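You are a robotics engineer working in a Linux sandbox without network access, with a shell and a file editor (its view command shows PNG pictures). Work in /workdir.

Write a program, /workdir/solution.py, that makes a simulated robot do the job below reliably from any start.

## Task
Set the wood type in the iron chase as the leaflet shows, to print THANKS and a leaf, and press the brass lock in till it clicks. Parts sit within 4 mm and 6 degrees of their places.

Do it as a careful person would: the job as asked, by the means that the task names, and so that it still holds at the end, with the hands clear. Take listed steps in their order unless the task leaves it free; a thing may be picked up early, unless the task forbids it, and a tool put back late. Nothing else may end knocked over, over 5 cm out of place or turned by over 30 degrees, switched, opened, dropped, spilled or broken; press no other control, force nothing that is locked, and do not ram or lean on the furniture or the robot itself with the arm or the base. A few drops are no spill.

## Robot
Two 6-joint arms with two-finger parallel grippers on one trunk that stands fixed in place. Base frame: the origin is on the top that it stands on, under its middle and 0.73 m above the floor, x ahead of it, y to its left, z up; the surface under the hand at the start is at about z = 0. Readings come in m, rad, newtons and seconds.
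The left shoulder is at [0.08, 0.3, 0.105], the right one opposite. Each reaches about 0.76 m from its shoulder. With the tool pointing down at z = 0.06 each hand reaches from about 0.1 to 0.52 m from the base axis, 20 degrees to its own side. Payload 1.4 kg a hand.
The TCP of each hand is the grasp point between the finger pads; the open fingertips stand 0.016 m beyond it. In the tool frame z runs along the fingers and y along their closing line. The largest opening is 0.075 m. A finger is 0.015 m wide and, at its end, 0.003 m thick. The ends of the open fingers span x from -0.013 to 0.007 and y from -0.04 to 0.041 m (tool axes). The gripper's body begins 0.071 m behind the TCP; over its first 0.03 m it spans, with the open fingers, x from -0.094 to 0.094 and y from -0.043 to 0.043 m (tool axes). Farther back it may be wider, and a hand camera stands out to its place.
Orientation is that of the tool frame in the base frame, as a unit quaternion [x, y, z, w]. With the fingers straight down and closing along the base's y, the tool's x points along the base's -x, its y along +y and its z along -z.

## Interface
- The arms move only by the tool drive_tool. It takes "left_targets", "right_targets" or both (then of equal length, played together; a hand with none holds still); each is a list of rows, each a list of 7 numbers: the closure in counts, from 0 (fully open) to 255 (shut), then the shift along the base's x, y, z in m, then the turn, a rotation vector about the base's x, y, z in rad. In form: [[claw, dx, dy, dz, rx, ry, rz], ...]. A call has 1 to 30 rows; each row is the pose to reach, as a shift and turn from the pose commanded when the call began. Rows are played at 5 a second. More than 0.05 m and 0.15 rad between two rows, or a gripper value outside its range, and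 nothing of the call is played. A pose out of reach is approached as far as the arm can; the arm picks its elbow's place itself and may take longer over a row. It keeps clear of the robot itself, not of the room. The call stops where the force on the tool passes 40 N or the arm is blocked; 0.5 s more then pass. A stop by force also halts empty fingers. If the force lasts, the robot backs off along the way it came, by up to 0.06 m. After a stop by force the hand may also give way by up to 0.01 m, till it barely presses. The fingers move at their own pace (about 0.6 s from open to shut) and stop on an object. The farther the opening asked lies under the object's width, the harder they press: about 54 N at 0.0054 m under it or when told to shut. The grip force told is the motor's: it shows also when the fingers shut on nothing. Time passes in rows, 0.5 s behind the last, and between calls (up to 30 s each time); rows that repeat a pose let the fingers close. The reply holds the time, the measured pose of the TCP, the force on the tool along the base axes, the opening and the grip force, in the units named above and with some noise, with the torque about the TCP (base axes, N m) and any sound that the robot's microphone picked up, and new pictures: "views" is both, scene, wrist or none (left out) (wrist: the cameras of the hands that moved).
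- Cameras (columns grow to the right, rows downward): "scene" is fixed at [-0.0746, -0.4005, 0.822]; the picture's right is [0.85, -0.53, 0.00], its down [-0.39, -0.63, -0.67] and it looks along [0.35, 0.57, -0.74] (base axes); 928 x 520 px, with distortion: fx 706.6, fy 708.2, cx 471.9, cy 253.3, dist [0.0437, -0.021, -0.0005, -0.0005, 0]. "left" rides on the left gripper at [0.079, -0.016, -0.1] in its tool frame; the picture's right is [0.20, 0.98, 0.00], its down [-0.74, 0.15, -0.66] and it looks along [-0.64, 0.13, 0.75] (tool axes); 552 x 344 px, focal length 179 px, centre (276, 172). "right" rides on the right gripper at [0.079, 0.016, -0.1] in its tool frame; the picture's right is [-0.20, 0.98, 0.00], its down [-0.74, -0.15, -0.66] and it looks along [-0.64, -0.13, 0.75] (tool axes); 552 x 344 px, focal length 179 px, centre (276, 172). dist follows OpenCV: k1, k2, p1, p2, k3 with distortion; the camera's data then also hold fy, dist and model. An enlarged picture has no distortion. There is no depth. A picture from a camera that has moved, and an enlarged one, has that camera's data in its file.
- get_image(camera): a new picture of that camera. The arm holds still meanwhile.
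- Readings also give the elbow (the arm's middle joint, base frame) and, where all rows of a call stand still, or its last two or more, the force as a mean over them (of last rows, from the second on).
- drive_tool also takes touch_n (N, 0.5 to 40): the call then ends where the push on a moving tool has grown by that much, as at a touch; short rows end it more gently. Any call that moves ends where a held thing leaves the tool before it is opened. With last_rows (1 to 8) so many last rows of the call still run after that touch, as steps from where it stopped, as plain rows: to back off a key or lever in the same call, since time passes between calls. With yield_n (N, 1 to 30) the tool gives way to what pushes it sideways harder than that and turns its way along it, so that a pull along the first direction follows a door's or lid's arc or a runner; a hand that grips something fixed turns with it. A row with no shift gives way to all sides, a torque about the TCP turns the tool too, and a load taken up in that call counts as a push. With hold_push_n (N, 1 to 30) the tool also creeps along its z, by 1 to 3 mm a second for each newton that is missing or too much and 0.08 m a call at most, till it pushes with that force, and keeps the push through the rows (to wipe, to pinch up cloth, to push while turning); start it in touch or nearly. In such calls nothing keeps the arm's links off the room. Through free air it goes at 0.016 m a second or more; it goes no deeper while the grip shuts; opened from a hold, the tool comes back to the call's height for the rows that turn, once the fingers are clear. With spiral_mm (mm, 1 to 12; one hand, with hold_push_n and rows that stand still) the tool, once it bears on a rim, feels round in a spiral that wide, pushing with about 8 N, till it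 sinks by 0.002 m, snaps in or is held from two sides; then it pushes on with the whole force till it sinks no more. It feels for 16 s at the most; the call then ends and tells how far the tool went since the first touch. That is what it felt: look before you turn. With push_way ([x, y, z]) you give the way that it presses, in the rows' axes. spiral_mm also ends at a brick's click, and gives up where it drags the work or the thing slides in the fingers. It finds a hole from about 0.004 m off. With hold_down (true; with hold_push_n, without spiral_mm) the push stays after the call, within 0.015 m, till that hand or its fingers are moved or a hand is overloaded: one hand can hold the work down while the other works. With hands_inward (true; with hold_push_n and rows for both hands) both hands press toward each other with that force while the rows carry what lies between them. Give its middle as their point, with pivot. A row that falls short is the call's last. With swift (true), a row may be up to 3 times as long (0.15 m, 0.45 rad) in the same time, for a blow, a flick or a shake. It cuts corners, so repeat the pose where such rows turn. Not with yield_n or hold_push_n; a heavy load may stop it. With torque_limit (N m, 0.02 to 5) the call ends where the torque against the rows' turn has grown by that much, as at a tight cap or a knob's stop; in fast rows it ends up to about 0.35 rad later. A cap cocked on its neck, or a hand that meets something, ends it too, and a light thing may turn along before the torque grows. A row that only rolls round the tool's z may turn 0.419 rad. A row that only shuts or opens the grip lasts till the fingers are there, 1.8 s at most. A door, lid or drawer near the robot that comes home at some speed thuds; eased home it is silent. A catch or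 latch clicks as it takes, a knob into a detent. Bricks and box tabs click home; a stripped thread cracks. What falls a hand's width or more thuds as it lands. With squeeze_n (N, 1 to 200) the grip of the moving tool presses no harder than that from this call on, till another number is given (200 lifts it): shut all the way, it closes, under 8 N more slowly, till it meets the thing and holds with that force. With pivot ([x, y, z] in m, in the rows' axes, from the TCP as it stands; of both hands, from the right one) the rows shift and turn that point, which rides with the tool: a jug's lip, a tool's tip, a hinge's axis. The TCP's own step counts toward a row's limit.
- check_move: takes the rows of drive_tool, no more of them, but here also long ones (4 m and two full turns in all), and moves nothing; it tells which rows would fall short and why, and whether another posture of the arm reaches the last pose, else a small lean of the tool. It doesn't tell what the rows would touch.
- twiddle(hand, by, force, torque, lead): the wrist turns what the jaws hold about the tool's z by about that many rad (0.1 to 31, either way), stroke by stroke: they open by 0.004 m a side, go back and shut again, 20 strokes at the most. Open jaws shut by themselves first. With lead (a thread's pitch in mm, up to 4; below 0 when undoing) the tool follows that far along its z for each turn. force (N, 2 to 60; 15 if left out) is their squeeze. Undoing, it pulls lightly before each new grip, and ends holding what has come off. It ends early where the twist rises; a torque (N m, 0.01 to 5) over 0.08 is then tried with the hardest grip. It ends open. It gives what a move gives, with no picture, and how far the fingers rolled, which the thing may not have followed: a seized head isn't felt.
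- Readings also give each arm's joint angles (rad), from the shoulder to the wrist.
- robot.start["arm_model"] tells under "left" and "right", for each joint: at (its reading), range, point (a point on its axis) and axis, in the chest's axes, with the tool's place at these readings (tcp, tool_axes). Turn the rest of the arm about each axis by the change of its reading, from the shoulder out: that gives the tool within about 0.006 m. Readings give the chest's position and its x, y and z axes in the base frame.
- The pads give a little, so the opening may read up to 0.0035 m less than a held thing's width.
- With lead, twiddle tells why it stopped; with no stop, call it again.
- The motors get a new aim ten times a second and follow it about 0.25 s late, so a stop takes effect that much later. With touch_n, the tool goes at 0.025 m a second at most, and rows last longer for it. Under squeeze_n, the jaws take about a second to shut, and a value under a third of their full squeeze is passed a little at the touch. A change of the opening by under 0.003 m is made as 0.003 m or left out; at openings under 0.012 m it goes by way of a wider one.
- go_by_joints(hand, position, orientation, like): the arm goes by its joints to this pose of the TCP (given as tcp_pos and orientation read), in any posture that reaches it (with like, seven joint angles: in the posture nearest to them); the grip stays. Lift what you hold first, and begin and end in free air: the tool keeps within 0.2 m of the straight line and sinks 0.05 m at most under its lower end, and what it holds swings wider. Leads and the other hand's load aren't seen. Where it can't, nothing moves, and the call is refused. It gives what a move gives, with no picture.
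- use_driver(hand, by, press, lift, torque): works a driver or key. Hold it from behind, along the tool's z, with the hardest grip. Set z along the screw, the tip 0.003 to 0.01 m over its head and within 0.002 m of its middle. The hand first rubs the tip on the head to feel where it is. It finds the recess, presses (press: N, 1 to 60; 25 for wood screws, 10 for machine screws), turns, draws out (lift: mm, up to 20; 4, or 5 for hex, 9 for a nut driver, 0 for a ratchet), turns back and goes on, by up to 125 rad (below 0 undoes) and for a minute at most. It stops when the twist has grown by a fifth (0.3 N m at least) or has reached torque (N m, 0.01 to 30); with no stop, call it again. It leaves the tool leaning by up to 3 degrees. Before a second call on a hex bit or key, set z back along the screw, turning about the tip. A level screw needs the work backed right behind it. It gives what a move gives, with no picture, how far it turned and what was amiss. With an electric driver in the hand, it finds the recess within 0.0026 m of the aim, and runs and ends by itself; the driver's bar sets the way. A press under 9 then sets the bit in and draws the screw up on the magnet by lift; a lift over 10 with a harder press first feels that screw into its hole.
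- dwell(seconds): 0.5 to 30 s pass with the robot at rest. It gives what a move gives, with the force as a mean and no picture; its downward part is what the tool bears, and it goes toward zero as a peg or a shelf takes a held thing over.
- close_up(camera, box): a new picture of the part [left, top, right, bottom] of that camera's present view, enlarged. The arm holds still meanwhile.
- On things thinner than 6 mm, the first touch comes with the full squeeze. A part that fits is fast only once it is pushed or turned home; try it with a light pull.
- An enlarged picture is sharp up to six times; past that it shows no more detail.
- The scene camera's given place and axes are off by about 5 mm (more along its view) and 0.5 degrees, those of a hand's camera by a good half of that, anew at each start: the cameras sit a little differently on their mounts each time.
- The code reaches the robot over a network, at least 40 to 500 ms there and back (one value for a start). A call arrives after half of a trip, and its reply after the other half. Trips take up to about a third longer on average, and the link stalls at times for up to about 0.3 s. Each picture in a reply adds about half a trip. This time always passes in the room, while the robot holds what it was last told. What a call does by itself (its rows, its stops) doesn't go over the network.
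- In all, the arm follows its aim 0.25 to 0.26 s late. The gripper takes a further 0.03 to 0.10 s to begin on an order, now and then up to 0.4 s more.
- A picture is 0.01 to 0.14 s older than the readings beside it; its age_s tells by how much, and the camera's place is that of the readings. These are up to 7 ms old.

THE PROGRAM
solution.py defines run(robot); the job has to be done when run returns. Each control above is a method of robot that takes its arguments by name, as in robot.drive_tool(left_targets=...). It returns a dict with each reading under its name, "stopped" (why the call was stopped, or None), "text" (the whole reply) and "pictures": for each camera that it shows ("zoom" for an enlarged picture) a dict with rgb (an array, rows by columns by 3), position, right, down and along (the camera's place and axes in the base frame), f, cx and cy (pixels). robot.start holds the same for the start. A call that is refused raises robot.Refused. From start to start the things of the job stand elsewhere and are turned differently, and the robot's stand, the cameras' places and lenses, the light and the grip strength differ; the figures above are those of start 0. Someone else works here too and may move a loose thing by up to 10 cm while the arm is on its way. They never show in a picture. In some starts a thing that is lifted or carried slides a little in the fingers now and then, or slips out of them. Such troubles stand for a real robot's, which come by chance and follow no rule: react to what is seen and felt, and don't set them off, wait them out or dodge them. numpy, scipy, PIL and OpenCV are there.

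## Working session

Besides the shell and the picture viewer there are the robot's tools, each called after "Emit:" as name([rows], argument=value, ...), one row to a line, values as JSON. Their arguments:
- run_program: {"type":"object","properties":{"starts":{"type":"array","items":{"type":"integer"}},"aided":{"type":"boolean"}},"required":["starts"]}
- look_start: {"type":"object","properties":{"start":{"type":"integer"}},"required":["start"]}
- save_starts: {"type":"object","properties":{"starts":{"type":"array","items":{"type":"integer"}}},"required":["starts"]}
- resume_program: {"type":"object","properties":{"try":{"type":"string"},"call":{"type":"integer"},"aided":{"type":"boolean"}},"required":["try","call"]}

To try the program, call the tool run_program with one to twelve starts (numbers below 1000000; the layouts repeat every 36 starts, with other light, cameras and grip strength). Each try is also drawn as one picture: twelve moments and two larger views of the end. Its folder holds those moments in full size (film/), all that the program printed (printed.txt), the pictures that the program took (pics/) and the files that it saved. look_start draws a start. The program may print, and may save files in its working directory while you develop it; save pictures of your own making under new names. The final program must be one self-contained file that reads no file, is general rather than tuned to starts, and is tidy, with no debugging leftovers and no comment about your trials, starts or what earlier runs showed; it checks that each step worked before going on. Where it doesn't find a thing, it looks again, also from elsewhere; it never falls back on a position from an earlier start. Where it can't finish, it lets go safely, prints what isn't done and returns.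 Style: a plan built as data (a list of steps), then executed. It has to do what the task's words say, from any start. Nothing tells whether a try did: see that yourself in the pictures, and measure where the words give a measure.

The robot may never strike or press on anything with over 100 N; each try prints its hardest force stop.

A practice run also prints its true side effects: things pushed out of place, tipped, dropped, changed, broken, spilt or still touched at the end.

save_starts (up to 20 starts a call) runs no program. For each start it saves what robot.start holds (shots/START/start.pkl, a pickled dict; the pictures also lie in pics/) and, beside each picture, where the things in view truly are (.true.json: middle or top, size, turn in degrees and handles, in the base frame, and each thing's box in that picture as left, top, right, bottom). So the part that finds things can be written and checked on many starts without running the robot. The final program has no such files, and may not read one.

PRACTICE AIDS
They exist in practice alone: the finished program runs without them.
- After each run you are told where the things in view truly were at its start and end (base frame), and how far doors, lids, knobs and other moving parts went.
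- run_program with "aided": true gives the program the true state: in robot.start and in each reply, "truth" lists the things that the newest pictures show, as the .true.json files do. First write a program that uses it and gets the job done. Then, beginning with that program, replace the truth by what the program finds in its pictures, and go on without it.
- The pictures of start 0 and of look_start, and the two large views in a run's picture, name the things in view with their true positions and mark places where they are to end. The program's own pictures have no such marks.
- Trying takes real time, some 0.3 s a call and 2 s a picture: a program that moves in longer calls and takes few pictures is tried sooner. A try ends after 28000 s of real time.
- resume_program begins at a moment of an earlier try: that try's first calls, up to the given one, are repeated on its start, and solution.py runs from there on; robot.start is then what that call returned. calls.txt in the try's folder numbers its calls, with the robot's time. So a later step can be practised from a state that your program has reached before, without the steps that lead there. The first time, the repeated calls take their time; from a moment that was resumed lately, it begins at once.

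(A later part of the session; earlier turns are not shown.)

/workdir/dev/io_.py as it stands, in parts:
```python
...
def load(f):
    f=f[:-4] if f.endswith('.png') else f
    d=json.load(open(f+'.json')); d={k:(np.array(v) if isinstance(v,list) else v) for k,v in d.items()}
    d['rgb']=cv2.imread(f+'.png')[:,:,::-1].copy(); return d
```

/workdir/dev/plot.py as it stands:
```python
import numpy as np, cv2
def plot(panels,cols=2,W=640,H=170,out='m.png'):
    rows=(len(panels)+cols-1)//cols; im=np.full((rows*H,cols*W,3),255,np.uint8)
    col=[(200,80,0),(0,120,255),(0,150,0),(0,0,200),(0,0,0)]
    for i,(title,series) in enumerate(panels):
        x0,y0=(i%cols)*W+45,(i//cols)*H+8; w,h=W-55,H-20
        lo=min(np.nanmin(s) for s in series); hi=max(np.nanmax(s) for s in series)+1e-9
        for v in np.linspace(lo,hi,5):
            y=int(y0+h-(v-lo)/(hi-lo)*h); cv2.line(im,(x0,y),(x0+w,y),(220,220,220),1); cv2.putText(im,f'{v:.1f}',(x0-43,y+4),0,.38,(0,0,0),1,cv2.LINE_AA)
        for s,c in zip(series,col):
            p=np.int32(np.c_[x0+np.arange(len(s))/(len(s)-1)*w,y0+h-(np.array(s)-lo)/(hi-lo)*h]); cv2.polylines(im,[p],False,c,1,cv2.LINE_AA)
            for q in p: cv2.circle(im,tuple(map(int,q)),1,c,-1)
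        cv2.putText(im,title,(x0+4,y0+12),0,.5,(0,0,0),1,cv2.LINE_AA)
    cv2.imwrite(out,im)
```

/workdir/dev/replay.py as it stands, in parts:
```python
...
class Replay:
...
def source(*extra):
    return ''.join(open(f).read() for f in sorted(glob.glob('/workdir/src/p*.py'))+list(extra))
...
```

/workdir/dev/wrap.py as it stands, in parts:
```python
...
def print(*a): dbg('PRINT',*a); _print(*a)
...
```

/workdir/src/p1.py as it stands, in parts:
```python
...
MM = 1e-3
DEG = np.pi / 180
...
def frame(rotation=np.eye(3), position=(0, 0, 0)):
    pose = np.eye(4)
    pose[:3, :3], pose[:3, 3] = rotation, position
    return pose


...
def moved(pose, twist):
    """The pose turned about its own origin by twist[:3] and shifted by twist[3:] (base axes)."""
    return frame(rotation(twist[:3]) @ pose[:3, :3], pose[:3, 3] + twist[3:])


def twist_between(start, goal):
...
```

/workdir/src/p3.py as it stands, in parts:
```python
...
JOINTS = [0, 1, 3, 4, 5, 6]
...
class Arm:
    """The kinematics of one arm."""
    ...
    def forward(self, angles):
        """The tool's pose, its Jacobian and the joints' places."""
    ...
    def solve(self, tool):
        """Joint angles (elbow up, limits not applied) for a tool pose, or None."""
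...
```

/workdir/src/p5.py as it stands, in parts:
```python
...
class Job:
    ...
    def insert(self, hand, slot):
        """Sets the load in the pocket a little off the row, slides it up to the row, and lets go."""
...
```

Emit:
run_program(starts=[0], aided=true)

```text
start 0: the program ran to its end; ended at 364 s after 311 calls; force stops 1, the hardest at 40 N; side effects: type chase is still touched; type h is still touched; picture: runs/010_start0/film.png
truly, at the start (base frame, m): leaf block middle [0.288, 0.358, 0.012], turned -1.0 degrees; letter s block middle [0.245, -0.044, 0.012], turned 90.0 degrees; letter k block middle [0.233, 0.159, 0.012], turned 44.0 degrees; letter n block middle [0.433, 0.181, 0.012], turned 67.0 degrees; letter a block middle [0.228, 0.091, 0.012], turned 36.0 degrees; letter h block middle [0.376, -0.1, 0.012], turned -167.0 degrees; letter t block middle [0.426, 0.309, 0.012], turned 128.0 degrees; brass lock middle [0.255, 0.238, 0.011], turned -138.0 degrees; leaf pane middle [0.365, -0.307, 0.01], turned -165.0 degrees; leaf pane middle [0.48, -0.307, 0.01], turned 35.0 degrees; leaf pane middle [0.345, -0.235, 0.01], turned 91.0 degrees; leaf pane middle [0.479, -0.228, 0.01], turned 134.0 degrees; iron chase middle [0.34, 0.11, 0.012], turned -90.0 degrees; large silicone mat middle [0.36, -0.49, 0.001], turned -90.0 degrees; leaf frame middle [0.36, -0.492, 0.006], turned -90.0 degrees; thanks type leaflet middle [0.57, 0.079, 0.133], turned -91.0 degrees
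truly, at the end (base frame, m): leaf block middle [0.34, 0.19, 0.024], turned -90.0 degrees; letter s block middle [0.34, 0.164, 0.024], turned 89.0 degrees; letter k block middle [0.34, 0.143, 0.024], turned -91.0 degrees; letter n block middle [0.34, 0.12, 0.024], turned 89.0 degrees; letter a block middle [0.34, 0.082, 0.025], turned 77.0 degrees; letter h block middle [0.34, 0.058, 0.027], turned -90.0 degrees; letter t block middle [0.426, 0.309, 0.012], turned 128.0 degrees; brass lock middle [0.255, 0.238, 0.011], turned -138.0 degrees; iron chase middle [0.34, 0.11, 0.012], turned -90.0 degrees; thanks type leaflet middle [0.57, 0.079, 0.133], turned -91.0 degrees; leaf pane middle [0.345, -0.235, 0.01], turned 91.0 degrees; leaf pane middle [0.479, -0.228, 0.01], turned 134.0 degrees; leaf pane middle [0.365, -0.307, 0.01], turned -165.0 degrees; leaf pane middle [0.48, -0.307, 0.01], turned 35.0 degrees
S: the S is no longer at [ 0.3 -0.0]
H: the H lies otherwise than it seemed
H: the right arm was stopped: stopped in row 3 (right hand): the force on the tool passed its limit at 40 N (the readings are from after the stop); the commanded pose is now the measured one
Stopped: holding. Not done: set H; set T; inspect ; lock lock; inspect ;
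```

```bash
cd /workdir; cut -c1-210 runs/010_start0/dbg.txt | sed -n '1,52p'
```

```text
[5] study scene reg True chase (347,118,0 -90d t0) leaflet (481,86,0 0d t0) walls [np.float64(0.486)] {'leaflet': 0.5, 1: 0.19}
[7] study left reg True chase (347,118,0 -90d t0) leaflet (481,86,0 0d t0) walls [np.float64(0.484)] {'leaflet': 0.5, 1: 0.23}
[8] register left ch:0.92/901 err [-0.1  0.8  0.1  2.5  1.5 -1.3] [16.2  7.2] cal True
[9] study left reg True chase (347,118,0 -90d t0) leaflet (481,86,0 0d t0) walls [np.float64(0.484)] {'leaflet': 0.5, 1: 0.23}
[10]   id left {lock0.87 T0.65} lock:1.00/152 -> lock 0.93 (262,248,-3 42d t0) TRUE lock [255 238  11] -138d t0
[11]   id left {leaf0.79 K0.66} leaf:1.00/194 K:0.61/103 A:0.62/110 -> leaf 0.89 (296,369,-4 -1d t1) TRUE leaf [288 358  12] -1d t0
[12]   id left {H0.82 N0.74} H:1.00/148 N:0.69/128 -> H 0.91 (385,-95,-2 13d t0) TRUE h [ 376 -100   12] -167d t0
[13]   id left {N0.85 H0.80} N:1.00/204 H:0.99/165 K:0.74/125 -> N 0.93 (442,190,-2 67d t0) TRUE n [433 181  12] 67d t0
[14]   id left {S0.52 K0.49} S:1.00/88 K:0.49/67 N:0.16/26 -> S 0.76 (252,-37,-2 90d t0) TRUE s [245 -44  12] 90d t0
[15]   id left {K0.79 S0.51} K:1.00/189 -> K 0.90 (240,168,-2 44d t0) TRUE k [233 159  12] 44d t0
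[16]   id left {A0.71 K0.43} A:1.00/153 -> A 0.86 (234,100,-3 36d t1) TRUE a [228  91  12] 36d t0
[17] study scene reg True chase (347,118,0 -90d t0) leaflet (481,86,0 0d t0) walls [np.float64(0.484)] {'leaflet': 0.5, 1: 0.23}
[18]   id scene {N0.11 K0.09} -> None at [ 496.0 -306.0] TRUE leaf pane [ 479 -228   10] 134d t0
[20] study left reg True chase (347,118,0 -90d t0) leaflet (481,86,0 0d t0) walls [np.float64(0.49)] {'leaflet': 0.5, 1: 0.34}
[21]   id left {T0.82 S0.65} T:1.00/138 -> T 0.91 (437,323,-2 128d t0) TRUE t [426 309  12] 128d t0
[22]   id left {S0.16 N0.13} -> None at [352.0  28.0] TRUE iron chase [340 110  12] -90d t0
[22] ===== leaf
[22] plan leaf (295,365,0 -1d t0) left q0 p0 via None
[25]   id left {leaf0.80 A0.64} leaf:0.97/201 -> leaf 0.88 (292,373,-2 -1d t0) TRUE leaf [288 358  12] -1d t0
[27]   id left {leaf0.86 K0.65} leaf:0.96/193 -> leaf 0.91 (292,373,0 -1d t1) TRUE leaf [288 358  12] -1d t0
[32]   watch leaf:0.94/187 leaf:0.93/117 (292,373,50 -1d t1) held [-0.2  0.7 -0.1  1.0  0.4 24.5] o31.0
[34]   watch ch:0.97/316 leaf:0.84/97 inch [ -0.2  -0.1   0.5 -78.1  -0.3  52.5] held [-0.2  0.8  0.1  0.9  0.6 24.8] o31.0
[36]   watch ch:0.97/314 leaf:0.87/113 inch [ -0.1  -0.4   0.1 -76.9   0.0  38.9] held [-0.3  0.6 -0.1  1.1  0.5 24.6] o31.0
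[38]   watch ch:0.94/283 leaf:0.88/103 inch [ -0.3   0.1   0.1 -77.1  -0.1  30.9] held [-0.3  0.6 -0.1  0.9  0.6 24.8] o31.0
[40]   watch ch:0.94/283 leaf:0.92/127 inch [  0.1   0.3  -0.3 -78.1   0.1  26.1] held [-0.4  0.8 -0.1  1.2  0.5 24.5] o31.0
[42]   watch ch:0.90/266 leaf:0.88/119 inch [  0.5  -0.1  -0.1 -77.5   1.0  21.1] held [-0.5  0.6 -0.2  1.0  0.6 24.6] o31.0
[44]   watch ch:0.94/261 leaf:0.79/85 inch [  0.4   0.6  -0.2 -77.9   0.6  17.3] held [-0.5  1.2 -0.2  1.4  0.5 24.4] o31.0
[46]   watch ch:0.95/273 leaf:0.86/76 inch [  0.3   0.7  -0.5 -80.8   0.4  15.9] held [-0.5  1.5 -0.1  1.8  0.4 24.1] o31.0
[50]   check ch:0.96/299 leaf:0.97/148 leaf [ 0.5  0.8  0.1  0.1  0.3 -0.3]TRUE leaf [340 190  24] -90d t0
[50] ===== S
[50] plan S (252,-36,0 90d t0) left q2 p0 via None
[54]   id left {N0.11 K0.08} -> None at [251.7 -35.8] TRUE s [309 -51  12] 91d t0
[54] PRINT S: the S is no longer at [ 0.3 -0.0]
[56] study left reg True chase (347,118,0 -90d t0) leaflet (481,86,0 0d t0) walls [np.float64(0.49)] {'leaflet': 0.5, 1: 0.34}
[57]   id left {lock0.61 H0.59} lock:0.17/26 H:0.26/54 N:0.23/52 -> None at [ 242.0 -238.0] TRUE h [ 376 -100   12] -167d t0
[58]   id left {S0.67 N0.49} S:1.00/153 -> S 0.84 (316,-49,-1 91d t1) TRUE s [309 -51  12] 91d t0
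[58] plan S (315,-48,0 91d t0) left q2 p0 via None
[60]   id left {S0.68 N0.52} S:0.98/174 -> S 0.83 (317,-47,-1 91d t1) TRUE s [309 -51  12] 91d t0
[63]   id left {S0.83 N0.61} S:0.99/166 -> S 0.91 (317,-46,1 91d t1) TRUE s [309 -51  12] 91d t0
[68]   watch S:0.98/161 S:0.76/68 (317,-47,54 91d t1) held [ 0.0 -0.8  0.2  0.4  0.3 24.6] o31.0
[70]   watch ch:0.98/197 leaf:0.97/146 S:0.86/70 inch [   0.2   -1.1 -179.7  -52.2    0.1   49.5] held [-0.2 -0.9 -0.1  0.3  0.5 24.8] o31.0
[72]   watch ch:0.92/184 leaf:0.97/126 S:0.80/67 inch [   0.6    0.6 -180.0  -53.8   -0.1   37.8] held [-0.3 -1.0 -0.1  0.6  0.4 24.2] o31.0
[74]   watch ch:0.89/184 leaf:0.97/145 S:0.81/79 inch [   0.5    0.3 -179.9  -52.6    0.6   32.8] held [-0.4 -1.2 -0.1  0.7  0.4 24.1] o31.0
[76]   watch ch:0.90/165 leaf:0.96/144 S:0.80/77 inch [ -0.9  -0.9 180.0 -52.5   0.6  29.5] held [-0.4 -1.4 -0.0  0.6  0.3 23.9] o31.0
[78]   watch ch:0.89/181 leaf:0.94/110 S:0.82/51 inch [  -2.3   -0.2 -179.8  -53.5   -0.7   25.6] held [-0.3 -0.2 -0.2  1.1  0.3 24.2] o31.0
[80]   watch ch:0.91/138 leaf:0.91/98 S:0.92/55 inch [  2.6   0.9 179.6 -52.6  -0.8  25.0] held [-0.3  0.6 -0.1  1.1  0.3 24.4] o31.0
[82]   watch ch:0.87/163 leaf:0.92/109 S:0.86/51 inch [  1.3  -0.0 179.6 -51.7  -0.1  25.1] held [-0.4  1.5  0.3  1.0  0.4 25.0] o31.0
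[84]   watch ch:0.85/159 leaf:0.91/109 S:0.83/45 inch [  1.6  -0.4 179.8 -51.5   0.6  22.0] held [-0.3  1.9  0.1  1.3  0.4 24.9] o31.0
[86]   watch ch:0.92/186 leaf:0.95/115 S:0.80/48 inch [  2.1   0.6 179.8 -53.3  -1.8  24.4] held [-0.2  2.0  0.0  1.4  0.3 24.7] o31.0
[88]   watch ch:0.96/165 leaf:0.94/141 S:0.91/86 inch [   3.9    0.5 -179.8  -50.9    1.8   36.9] held [-0.2 -0.4 -0.1  0.3  0.5 24.9] o31.0
[90]   watch ch:0.93/176 leaf:0.96/128 S:0.90/76 inch [   2.2    0.3 -179.8  -53.2   -0.3   34.7] held [-0.3 -1.0 -0.1  0.3  0.5 24.9] o31.0
[92]   watch ch:0.86/160 leaf:0.92/109 S:0.87/54 inch [  -2.0    0.0 -179.9  -53.1    0.2   27.2] held [-0.3  0.1 -0.1  0.8  0.4 24.8] o31.0
```

```bash
cd /workdir && awk '/===== A/{p=1} p' runs/010_start0/dbg.txt | cut -c1-200
```

```text
[200] ===== A
[200] plan A (234,100,0 36d t0) left q0 p0 via None
[204]   id left {A0.82 T0.54} A:1.00/212 -> A 0.91 (234,98,-1 36d t1) TRUE a [228  91  12] 36d t0
[206]   id left {A0.85 T0.56} A:0.97/195 -> A 0.91 (234,99,0 36d t0) TRUE a [228  91  12] 36d t0
[211]   watch A:0.93/183 A:0.87/102 (233,100,50 36d t1) held [ 0.5  0.8 -0.0 -0.7  0.3 25.0] o31.0
[213]   watch ch:0.96/147 N:0.91/157 A:0.85/102 inch [-0.6 -1.8 -0.1 13.2 -3.2 56.8] held [ 0.6  0.5 -0.0 -0.3  0.3 24.2] o31.0
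[215]   watch ch:0.92/143 N:0.97/142 A:0.83/100 inch [ 0.0 -0.1 -0.3 16.1  2.2 38.3] held [ 0.5  0.5  0.1 -0.1  0.3 23.9] o31.0
[217]   watch ch:0.93/182 N:0.96/145 A:0.86/103 inch [-0.3  0.5  0.3 16.3  1.1 31.1] held [ 0.7  0.4 -0.1  0.0  0.2 23.7] o31.0
[219]   watch ch:0.93/119 N:1.00/144 A:0.95/69 inch [-0.1  1.8 -0.2 15.9 -0.8 25.1] held [ 0.6  1.9 -0.0  0.4  0.3 24.1] o31.0
[221]   watch ch:1.00/101 N:0.98/139 A:0.91/67 inch [-0.1  0.9 -0.1 17.1 -0.5 25.0] held [ 0.7  2.4 -0.1  0.4  0.3 24.3] o31.0
[223]   watch ch:0.90/123 N:1.00/144 A:0.91/78 inch [-0.2  0.1  0.1 16.5  0.0 27.6] held [ 0.8  2.5 -0.1  0.6  0.2 24.1] o31.0
[225]   watch ch:0.96/128 N:1.00/129 A:0.95/71 inch [ 0.0  0.4  0.0 16.4  0.1 22.1] held [ 0.7  2.9 -0.1  0.8  0.2 24.1] o31.0
[227]   watch ch:0.92/119 N:0.99/139 A:0.93/76 inch [-0.4  0.6 -0.1 15.1 -1.1 25.4] held [ 0.8  2.7  0.1  0.8  0.2 23.9] o30.9
[229]   watch ch:0.97/123 N:0.98/170 A:0.82/97 inch [-0.0 -2.1 -0.1 17.0 -0.1 37.0] held [ 0.8  0.4  0.1  0.0  0.2 23.6] o30.9
[231]   watch ch:0.94/143 N:0.98/172 A:0.87/103 inch [ 0.7 -0.6 -0.0 16.9  2.7 34.1] held [ 0.7  0.7  0.1 -0.3  0.3 24.2] o30.9
[233]   watch ch:0.96/129 N:0.98/123 A:0.98/83 inch [-0.4  1.8  0.4 15.0 -1.0 27.7] held [ 0.7  2.1  0.1  0.5  0.2 24.0] o30.9
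[235]   watch ch:1.00/100 N:0.98/121 A:0.92/78 inch [-0.4  1.2 -0.3 16.7 -1.6 24.0] held [ 0.9  2.7  0.0  0.8  0.1 24.0] o30.9
[237]   watch ch:0.93/132 N:1.00/140 A:0.90/77 inch [ 0.1  0.0  0.1 17.2  0.5 27.0] held [ 0.9  2.7  0.1  0.7  0.2 24.1] o30.9
[239]   watch ch:0.94/134 N:1.00/123 A:0.94/79 inch [-0.1  0.1  0.1 15.8 -0.0 26.8] held [ 1.0  2.7  0.1  0.8  0.1 23.9] o30.9
[241]   watch ch:0.93/126 N:1.00/142 A:0.94/68 inch [ 0.2 -0.3 -0.0 16.0  1.0 21.4] held [ 0.9  2.6  0.2  0.6  0.2 24.1] o30.9
[243]   watch ch:0.95/123 N:0.99/122 A:0.97/61 inch [ 0.4 -0.3 -0.1 15.6  0.4 16.8] held [ 0.8  2.6  0.3  0.7  0.2 24.1] o30.9
[245]   watch ch:0.95/115 N:1.00/138 A:0.97/57 inch [ 0.3 -0.0 -0.1 13.5  0.5 16.9] held [ 0.7  3.1  0.3  1.0  0.3 23.9] o30.9
[249]   check ch:0.91/158 A:1.00/137 A [-0.6  1.9 -0.3  0.2 -0.0 -0.4]TRUE iron chase [340 110  12] -90d t0
[249] ===== H
[249] plan H (383,-93,0 13d t0) left q2 p0 via None
[254]   id left {H0.82 T0.43} H:1.00/139 -> H 0.91 (383,-92,2 12d t1) TRUE h [ 376 -100   12] -167d t0
[254] PRINT H: the H lies otherwise than it seemed
[255] TEXT left hand out of reach, approached as far as the arm can: row 1 (row 1: joint 4 at its end (1 is at the shoulder); short by 0.01 m and 0.0 rad)
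[256] TEXT left hand out of reach, approached as far as the arm can: row 1 (row 1: joint 4 at its end (1 is at the shoulder); short by 0.006 m and 0.0 rad)
[257] plan H (383,-92,0 12d t0) right q0 p-15 via None
[262] study right reg True chase (347,118,0 -90d t0) leaflet (481,86,0 0d t0) walls [np.float64(0.49)] {'leaflet': 0.5, 1: 0.34}
[263] register right ch:0.93/739 err [ 0.2  0.7  0.0  0.0  1.2 -1.3] [7.5 7.7] cal True
[266]   id right {H0.79 T0.48} H:1.00/169 -> H 0.89 (384,-94,-4 13d t1) TRUE h [ 376 -100   12] -167d t0
[269]   id right {H0.89 T0.54} H:0.98/166 -> H 0.94 (385,-93,-0 13d t0) TRUE h [ 376 -100   12] -167d t0
[274]   watch H:0.95/160 H:1.00/90 (383,-95,48 13d t0) held [-0.2 14.4  0.1  5.0  0.2 24.1] o31.0
[276]   watch ch:0.95/200 A:0.88/28 H:1.00/54 inch [ -0.2  -0.7 179.9  42.3   2.7  50.8] held [-0.2 14.9  0.0  5.3  0.2 24.1] o31.0
[278]   watch ch:0.98/170 A:1.00/11 H:1.00/79 inch [  0.1  -0.2 180.0  41.3   0.8  37.1] held [-0.2 14.7  0.1  5.3  0.2 23.9] o31.0
[280]   watch ch:0.98/167 A:0.40/2 H:0.88/70 inch [  0.6  -0.5 180.0  40.2   1.1  34.2] held [-0.2 14.6  0.1  5.4  0.3 23.7] o31.0
[282]   watch ch:0.99/163 A:0.67/8 H:0.91/74 inch [  1.0  -0.9 179.9  40.1   0.7  32.4] held [-0.2 14.5  0.1  5.4  0.3 23.6] o31.0
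[284]   watch ch:0.98/161 A:0.58/7 H:0.89/72 inch [  0.9  -0.6 180.0  40.2   0.8  32.5] held [-0.2 14.4  0.1  5.5  0.3 23.3] o31.0
[286]   watch ch:0.98/161 A:0.00/0 H:0.91/75 inch [  0.9  -0.7 180.0  40.2   0.9  32.2] held [-0.2 14.4  0.1  5.4  0.3 23.5] o31.0
[288]   watch ch:1.00/163 A:0.67/4 H:0.91/74 inch [  -0.5    0.8 -179.9   39.6    0.9   32.2] held [-0.2 14.5  0.1  5.4  0.3 23.6] o31.0
[290]   watch ch:0.99/163 A:0.62/5 H:0.88/71 inch [  -0.6    0.8 -179.9   39.4    1.2   32.1] held [-0.2 14.4  0.1  5.4  0.3 23.5] o31.0
[292]   watch ch:0.99/164 A:0.00/0 H:0.88/71 inch [  0.9  -0.5 179.9  39.2   1.3  31.9] held [-0.2 14.4  0.2  5.3  0.3 23.6] o30.9
[294]   watch ch:0.99/165 A:0.62/5 H:0.84/67 inch [  1.4  -0.8 180.0  38.7   1.4  31.8] held [-0.3 14.3  0.2  5.4  0.3 23.5] o30.9
[296]   watch ch:1.00/164 A:0.67/10 H:0.84/66 inch [  1.5  -0.7 179.9  38.4   1.4  31.8] held [-0.3 14.2  0.2  5.4  0.3 23.5] o30.9
[298]   watch ch:0.99/164 A:0.57/4 H:0.76/61 inch [  2.1  -1.2 179.9  37.5   1.5  31.4] held [-0.2 14.4  0.1  5.4  0.3 23.6] o30.9
[300]   watch ch:0.99/166 A:0.57/4 H:0.81/63 inch [  2.3  -1.1 179.9  36.7   1.7  31.5] held [-0.3 14.3  0.1  5.1  0.1 23.9] o30.9
[302]   watch ch:0.99/164 A:0.40/2 H:0.84/66 inch [  -1.2    0.7 -180.0   37.0    1.7   31.9] held [-0.2 14.4  0.1  5.3  0.3 23.6] o30.9
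[304]   watch ch:0.99/164 A:0.39/7 H:0.88/69 inch [  -0.6    0.3 -179.9   37.1    1.8   31.9] held [-0.3 14.4  0.2  5.3  0.2 23.7] o30.9
[306]   watch ch:1.00/166 A:0.47/8 H:0.84/67 inch [  -1.5    0.9 -179.8   38.0    1.9   31.6] held [-0.2 14.5  0.2  5.4  0.3 23.6] o30.9
[308]   watch ch:1.00/164 A:0.69/11 H:0.86/69 inch [  -1.1    0.6 -179.9   37.8    1.9   31.4] held [-0.3 14.5  0.2  5.2  0.2 23.8] o30.9
[310]   watch ch:1.00/164 A:0.00/0 H:0.88/71 inch [  0.8  -1.1 180.0  38.5   1.8  31.2] held [-0.2 14.6  0.1  5.2  0.2 23.9] o30.9
[311] STOPPED stopped in row 3 (right hand): the force on the tool passed its limit at 40 N (the readings are from after the stop); the commanded pose is now the measured one
[311] PRINT H: the right arm was stopped: stopped in row 3 (right hand): the force on the tool passed its limit at 40 N (the readings are from after the stop); the commanded pose is now the measured o
[311] PRINT Stopped: holding. Not done: set H; set T; inspect ; lock lock; inspect ;
[311] cpu 24 pics 142
```

```bash
cd /workdir && cat > dev/t7.py <<'EOF'
from replay import *
from plot import plot
g={'__name__':'x'}; exec(source(),g); globals().update(g)
np.set_printoptions(precision=2,suppress=True,linewidth=200)
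def series(folder,side='left'):
    L=pickle.load(open(folder+'/log.pkl','rb')); arm=Arm(L[0][2]['arm_model'][side],np.array([0,0,.105]))
    rd=lambda r: frame(Rotation.from_quat(r[side+'_orientation']).as_matrix(),r[side+'_tcp_pos'])
    cmd=rd(L[0][2]); Q=[];C=[]
    for n,kw,r in L[1:]:
        if n!='drive_tool' or side+'_targets' not in kw: continue
        t=kw[side+'_targets'][-1]; cmd=moved(cmd,np.r_[t[4:7],t[1:4]])
        if r['stopped']: cmd=rd(r)
        a,b=arm.solve(rd(r)),arm.solve(cmd)
        if a is not None and b is not None: Q.append(a); C.append(b)
    return np.array(Q),np.array(C)
if __name__=='__main__':
    Q,C=series('runs/008_start0'); Q2,C2=series('runs/010_start0'); P=[]
    for j in range(6):
        P.append((f'J{JOINTS[j]+1} lag(blue) dq(orange, clipped)',[(C-Q)[3:,j]/DEG,np.clip(np.diff(Q[2:,j])/DEG,-.3,.3)]))
        P.append((f'J{JOINTS[j]+1} job',[(C2-Q2)[3:100,j]/DEG,np.clip(np.diff(Q2[2:100,j])/DEG,-.3,.3)]))
    plot(P)
EOF
python3 dev/t7.py; python3 - <<'EOF'
import sys; sys.path.insert(0,'dev')
from replay import *
R=Replay('runs/010_start0')
cv2.imwrite('m2.png',np.vstack([np.hstack([cv2.imread(R.files[i,'zoom']) for i in r]) for r in ((213,223,249),(274,276,284))]))
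EOF
```

```text
(no output)
```

View /workdir/m.png

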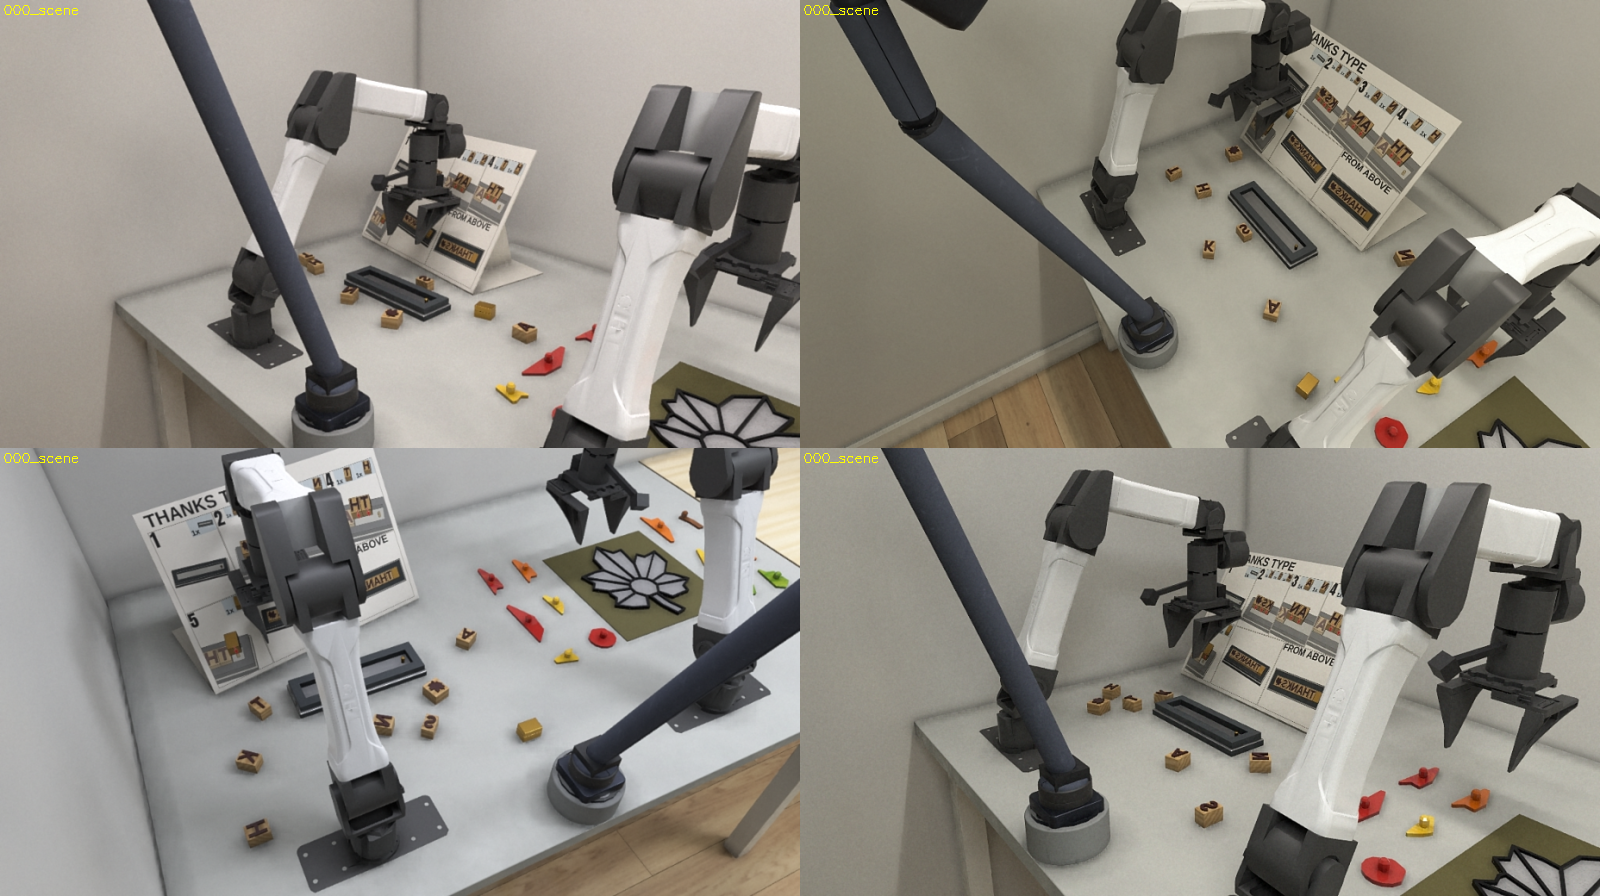

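View /workdir/m2.png

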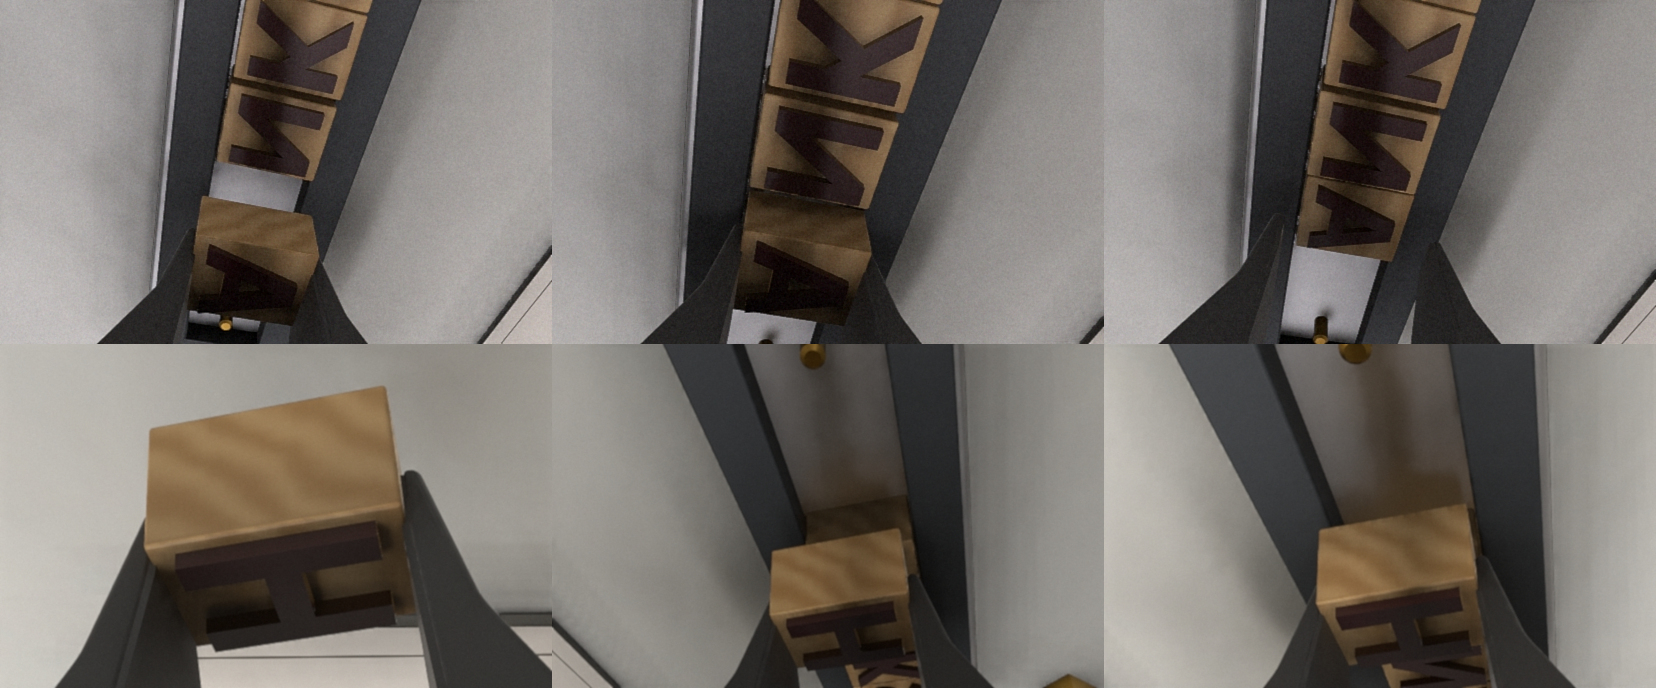

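```bash
cd /workdir && sed -i "s/^if __name__=='__main__':/if len(sys.argv)==1:/" dev/t7.py && python3 dev/t7.py
```

```text
(no output)
```

View /workdir/m.png

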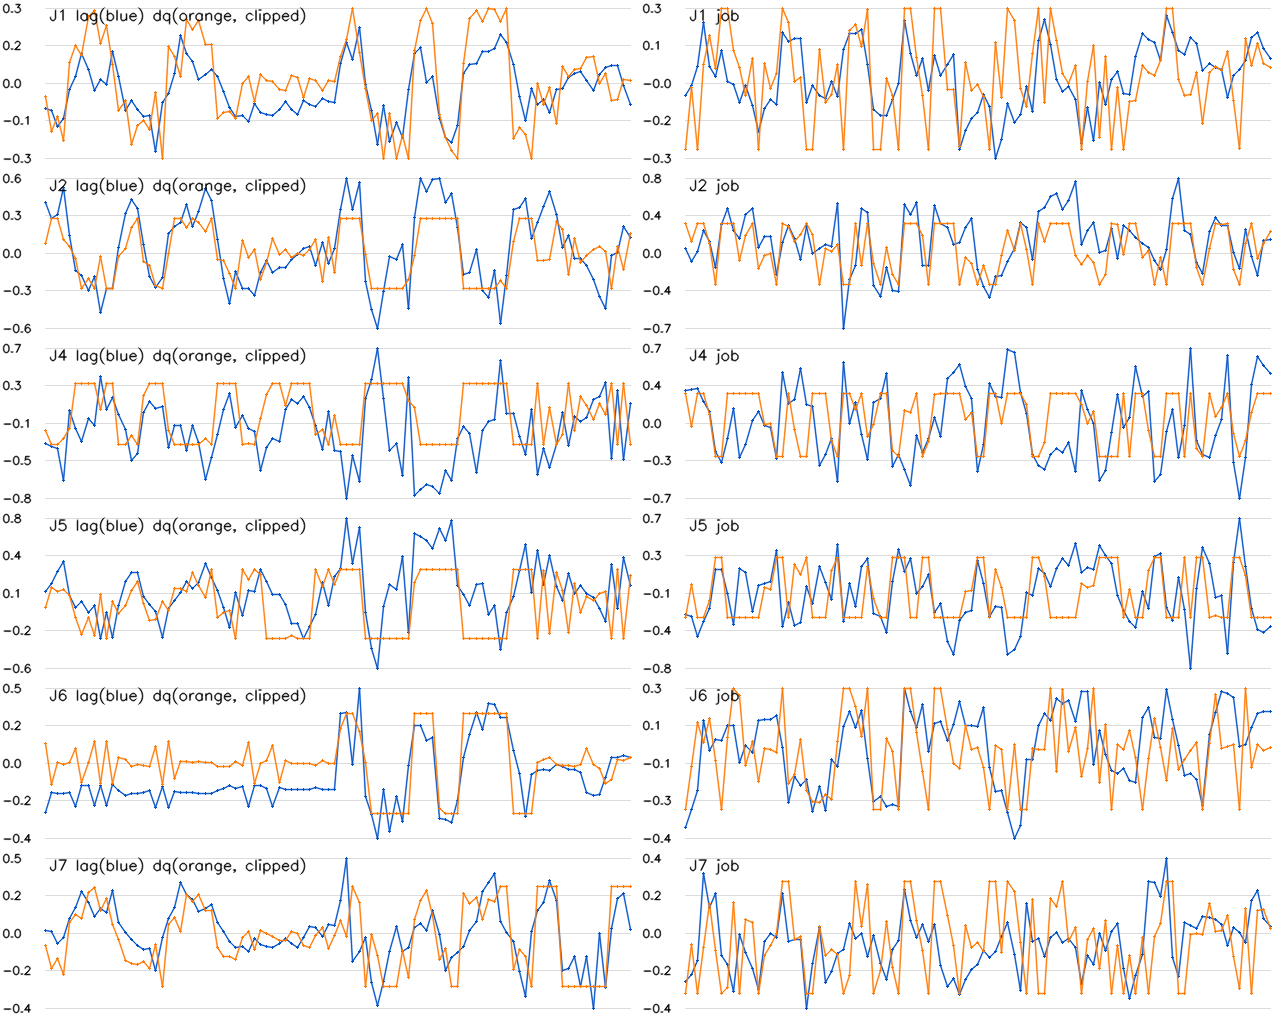

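```bash
cd /workdir && cat > dev/t8.py <<'EOF'
from replay import *
from scipy.optimize import minimize
g={'__name__':'x'}; exec(source(),g); globals().update(g)
np.set_printoptions(precision=2,suppress=True,linewidth=200)
def series(folder,side='left'):
    L=pickle.load(open(folder+'/log.pkl','rb')); arm=Arm(L[0][2]['arm_model'][side],np.array([0,0,.105]))
    rd=lambda r: frame(Rotation.from_quat(r[side+'_orientation']).as_matrix(),r[side+'_tcp_pos'])
    cmd=rd(L[0][2]); out=[]
    for i,(n,kw,r) in enumerate(L):
        if n!='drive_tool' or side+'_targets' not in kw: continue
        t=kw[side+'_targets'][-1]; cmd=moved(cmd,np.r_[t[4:7],t[1:4]])
        if r['stopped']: cmd=rd(r)
        q=np.array(r[side+'_joint angles'])[JOINTS]
        out.append(dict(i=i,cmd=cmd,rd=rd(r),q=q,J=arm.forward(q)[1],t=np.r_[t[4:7],t[1:4]],F=r.get(side+'_mean force'),c=arm.solve(cmd)))
    return out
for s in series('runs/010_start0','right')[-20:]: print(s['i'],s['t'][3:]/MM,twist_between(s['rd'],s['cmd'])[3:]/MM,s['F'])
S=series('runs/008_start0')[3:]
def err(d,show=False):
    E=[];f=np.zeros(6)
    for a,b in zip(S,S[1:]):
        dc=b['c']-a['c']; f1=np.clip(f+dc,-d,d); dq=f+dc-f1
        E.append((b['rd']-a['rd'])[:3,3]-(a['J']@dq)[3:]); f=np.clip(f+dc-(b['q']-a['q']),-d,d)
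    E=np.array(E)/MM; return E.std(0) if show else (E**2).sum(1).mean()
print('naive',err(np.zeros(6),True))
d=np.abs(minimize(lambda p:err(np.abs(p)*DEG),[.13,.35,.3,.25,.28,.17],method='Powell').x); print(d,err(d*DEG,True))
EOF
python3 dev/t8.py
```

```text
273 [-0.26 -0.16 51.89] [ 2.06 -0.52  2.42] [0.2, 0.41, -1.43]
275 [-34.45 169.65   5.27] [0.31 0.53 0.89] [-0.93, -1.58, -1.1]
277 [ -2.41   1.37 -13.78] [-0.6   0.8   0.71] [-0.82, -0.99, -0.22]
279 [-0.68  0.42 -6.11] [-1.27  0.12 -2.5 ] [1.99, 1.79, 1.97]
281 [-0.93 -0.48 -6.15] [-1.41 -0.56 -6.45] [1.38, 1.14, 4.09]
283 [-0.46 -0.52 -5.35] [ -2.17  -1.19 -11.5 ] [-1.67, -2.48, 2.14]
285 [-0.58 -0.4  -6.02] [ -2.85  -1.38 -17.22] [-1.36, -1.77, 5.32]
287 [-0.64 -0.37 -6.22] [ -3.39  -2.45 -23.24] [-0.76, -1.72, 6.66]
289 [-0.7  -1.15 -6.16] [ -4.39  -3.8  -29.  ] [0.58, -0.21, 9.98]
291 [-0.92 -1.26 -6.08] [ -5.31  -5.16 -34.57] [-1.5, -2.09, 9.73]
293 [-1.17 -1.46 -5.87] [ -6.38  -7.02 -39.94] [0.13, -1.09, 14.0]
295 [-1.13 -1.75 -5.76] [ -7.41  -9.07 -45.4 ] [-2.49, -3.02, 12.96]
297 [  0.05   0.06 -12.32] [ -7.27  -9.71 -56.82] [-0.17, -1.54, 19.3]
299 [-0.02 -0.03  7.  ] [ -7.29 -10.14 -50.12] [-3.01, -4.58, 13.3]
301 [-1.39 -3.52  5.53] [ -9.08 -13.96 -45.09] [-2.13, -3.41, 11.64]
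303 [-1.47 -3.53 -0.93] [-10.75 -17.49 -46.12] [-1.22, -2.02, 12.88]
305 [-1.78 -3.6  -3.93] [-13.23 -19.99 -49.66] [0.64, 0.76, 15.29]
307 [-1.58 -2.48 -4.65] [-14.71 -22.57 -54.01] [-1.4, -1.64, 15.93]
309 [-1.73 -2.79 -4.97] [-16.04 -24.66 -58.58] [-1.0, -1.71, 17.73]
311 [-1.43 -2.16 -5.13] [0. 0. 0.] [-1.11, -0.4, 23.08]
naive [0.54 0.55 0.98]
[0.02 0.36 0.28 0.25 0.07 0.  ] [0.5  0.54 0.88]
```

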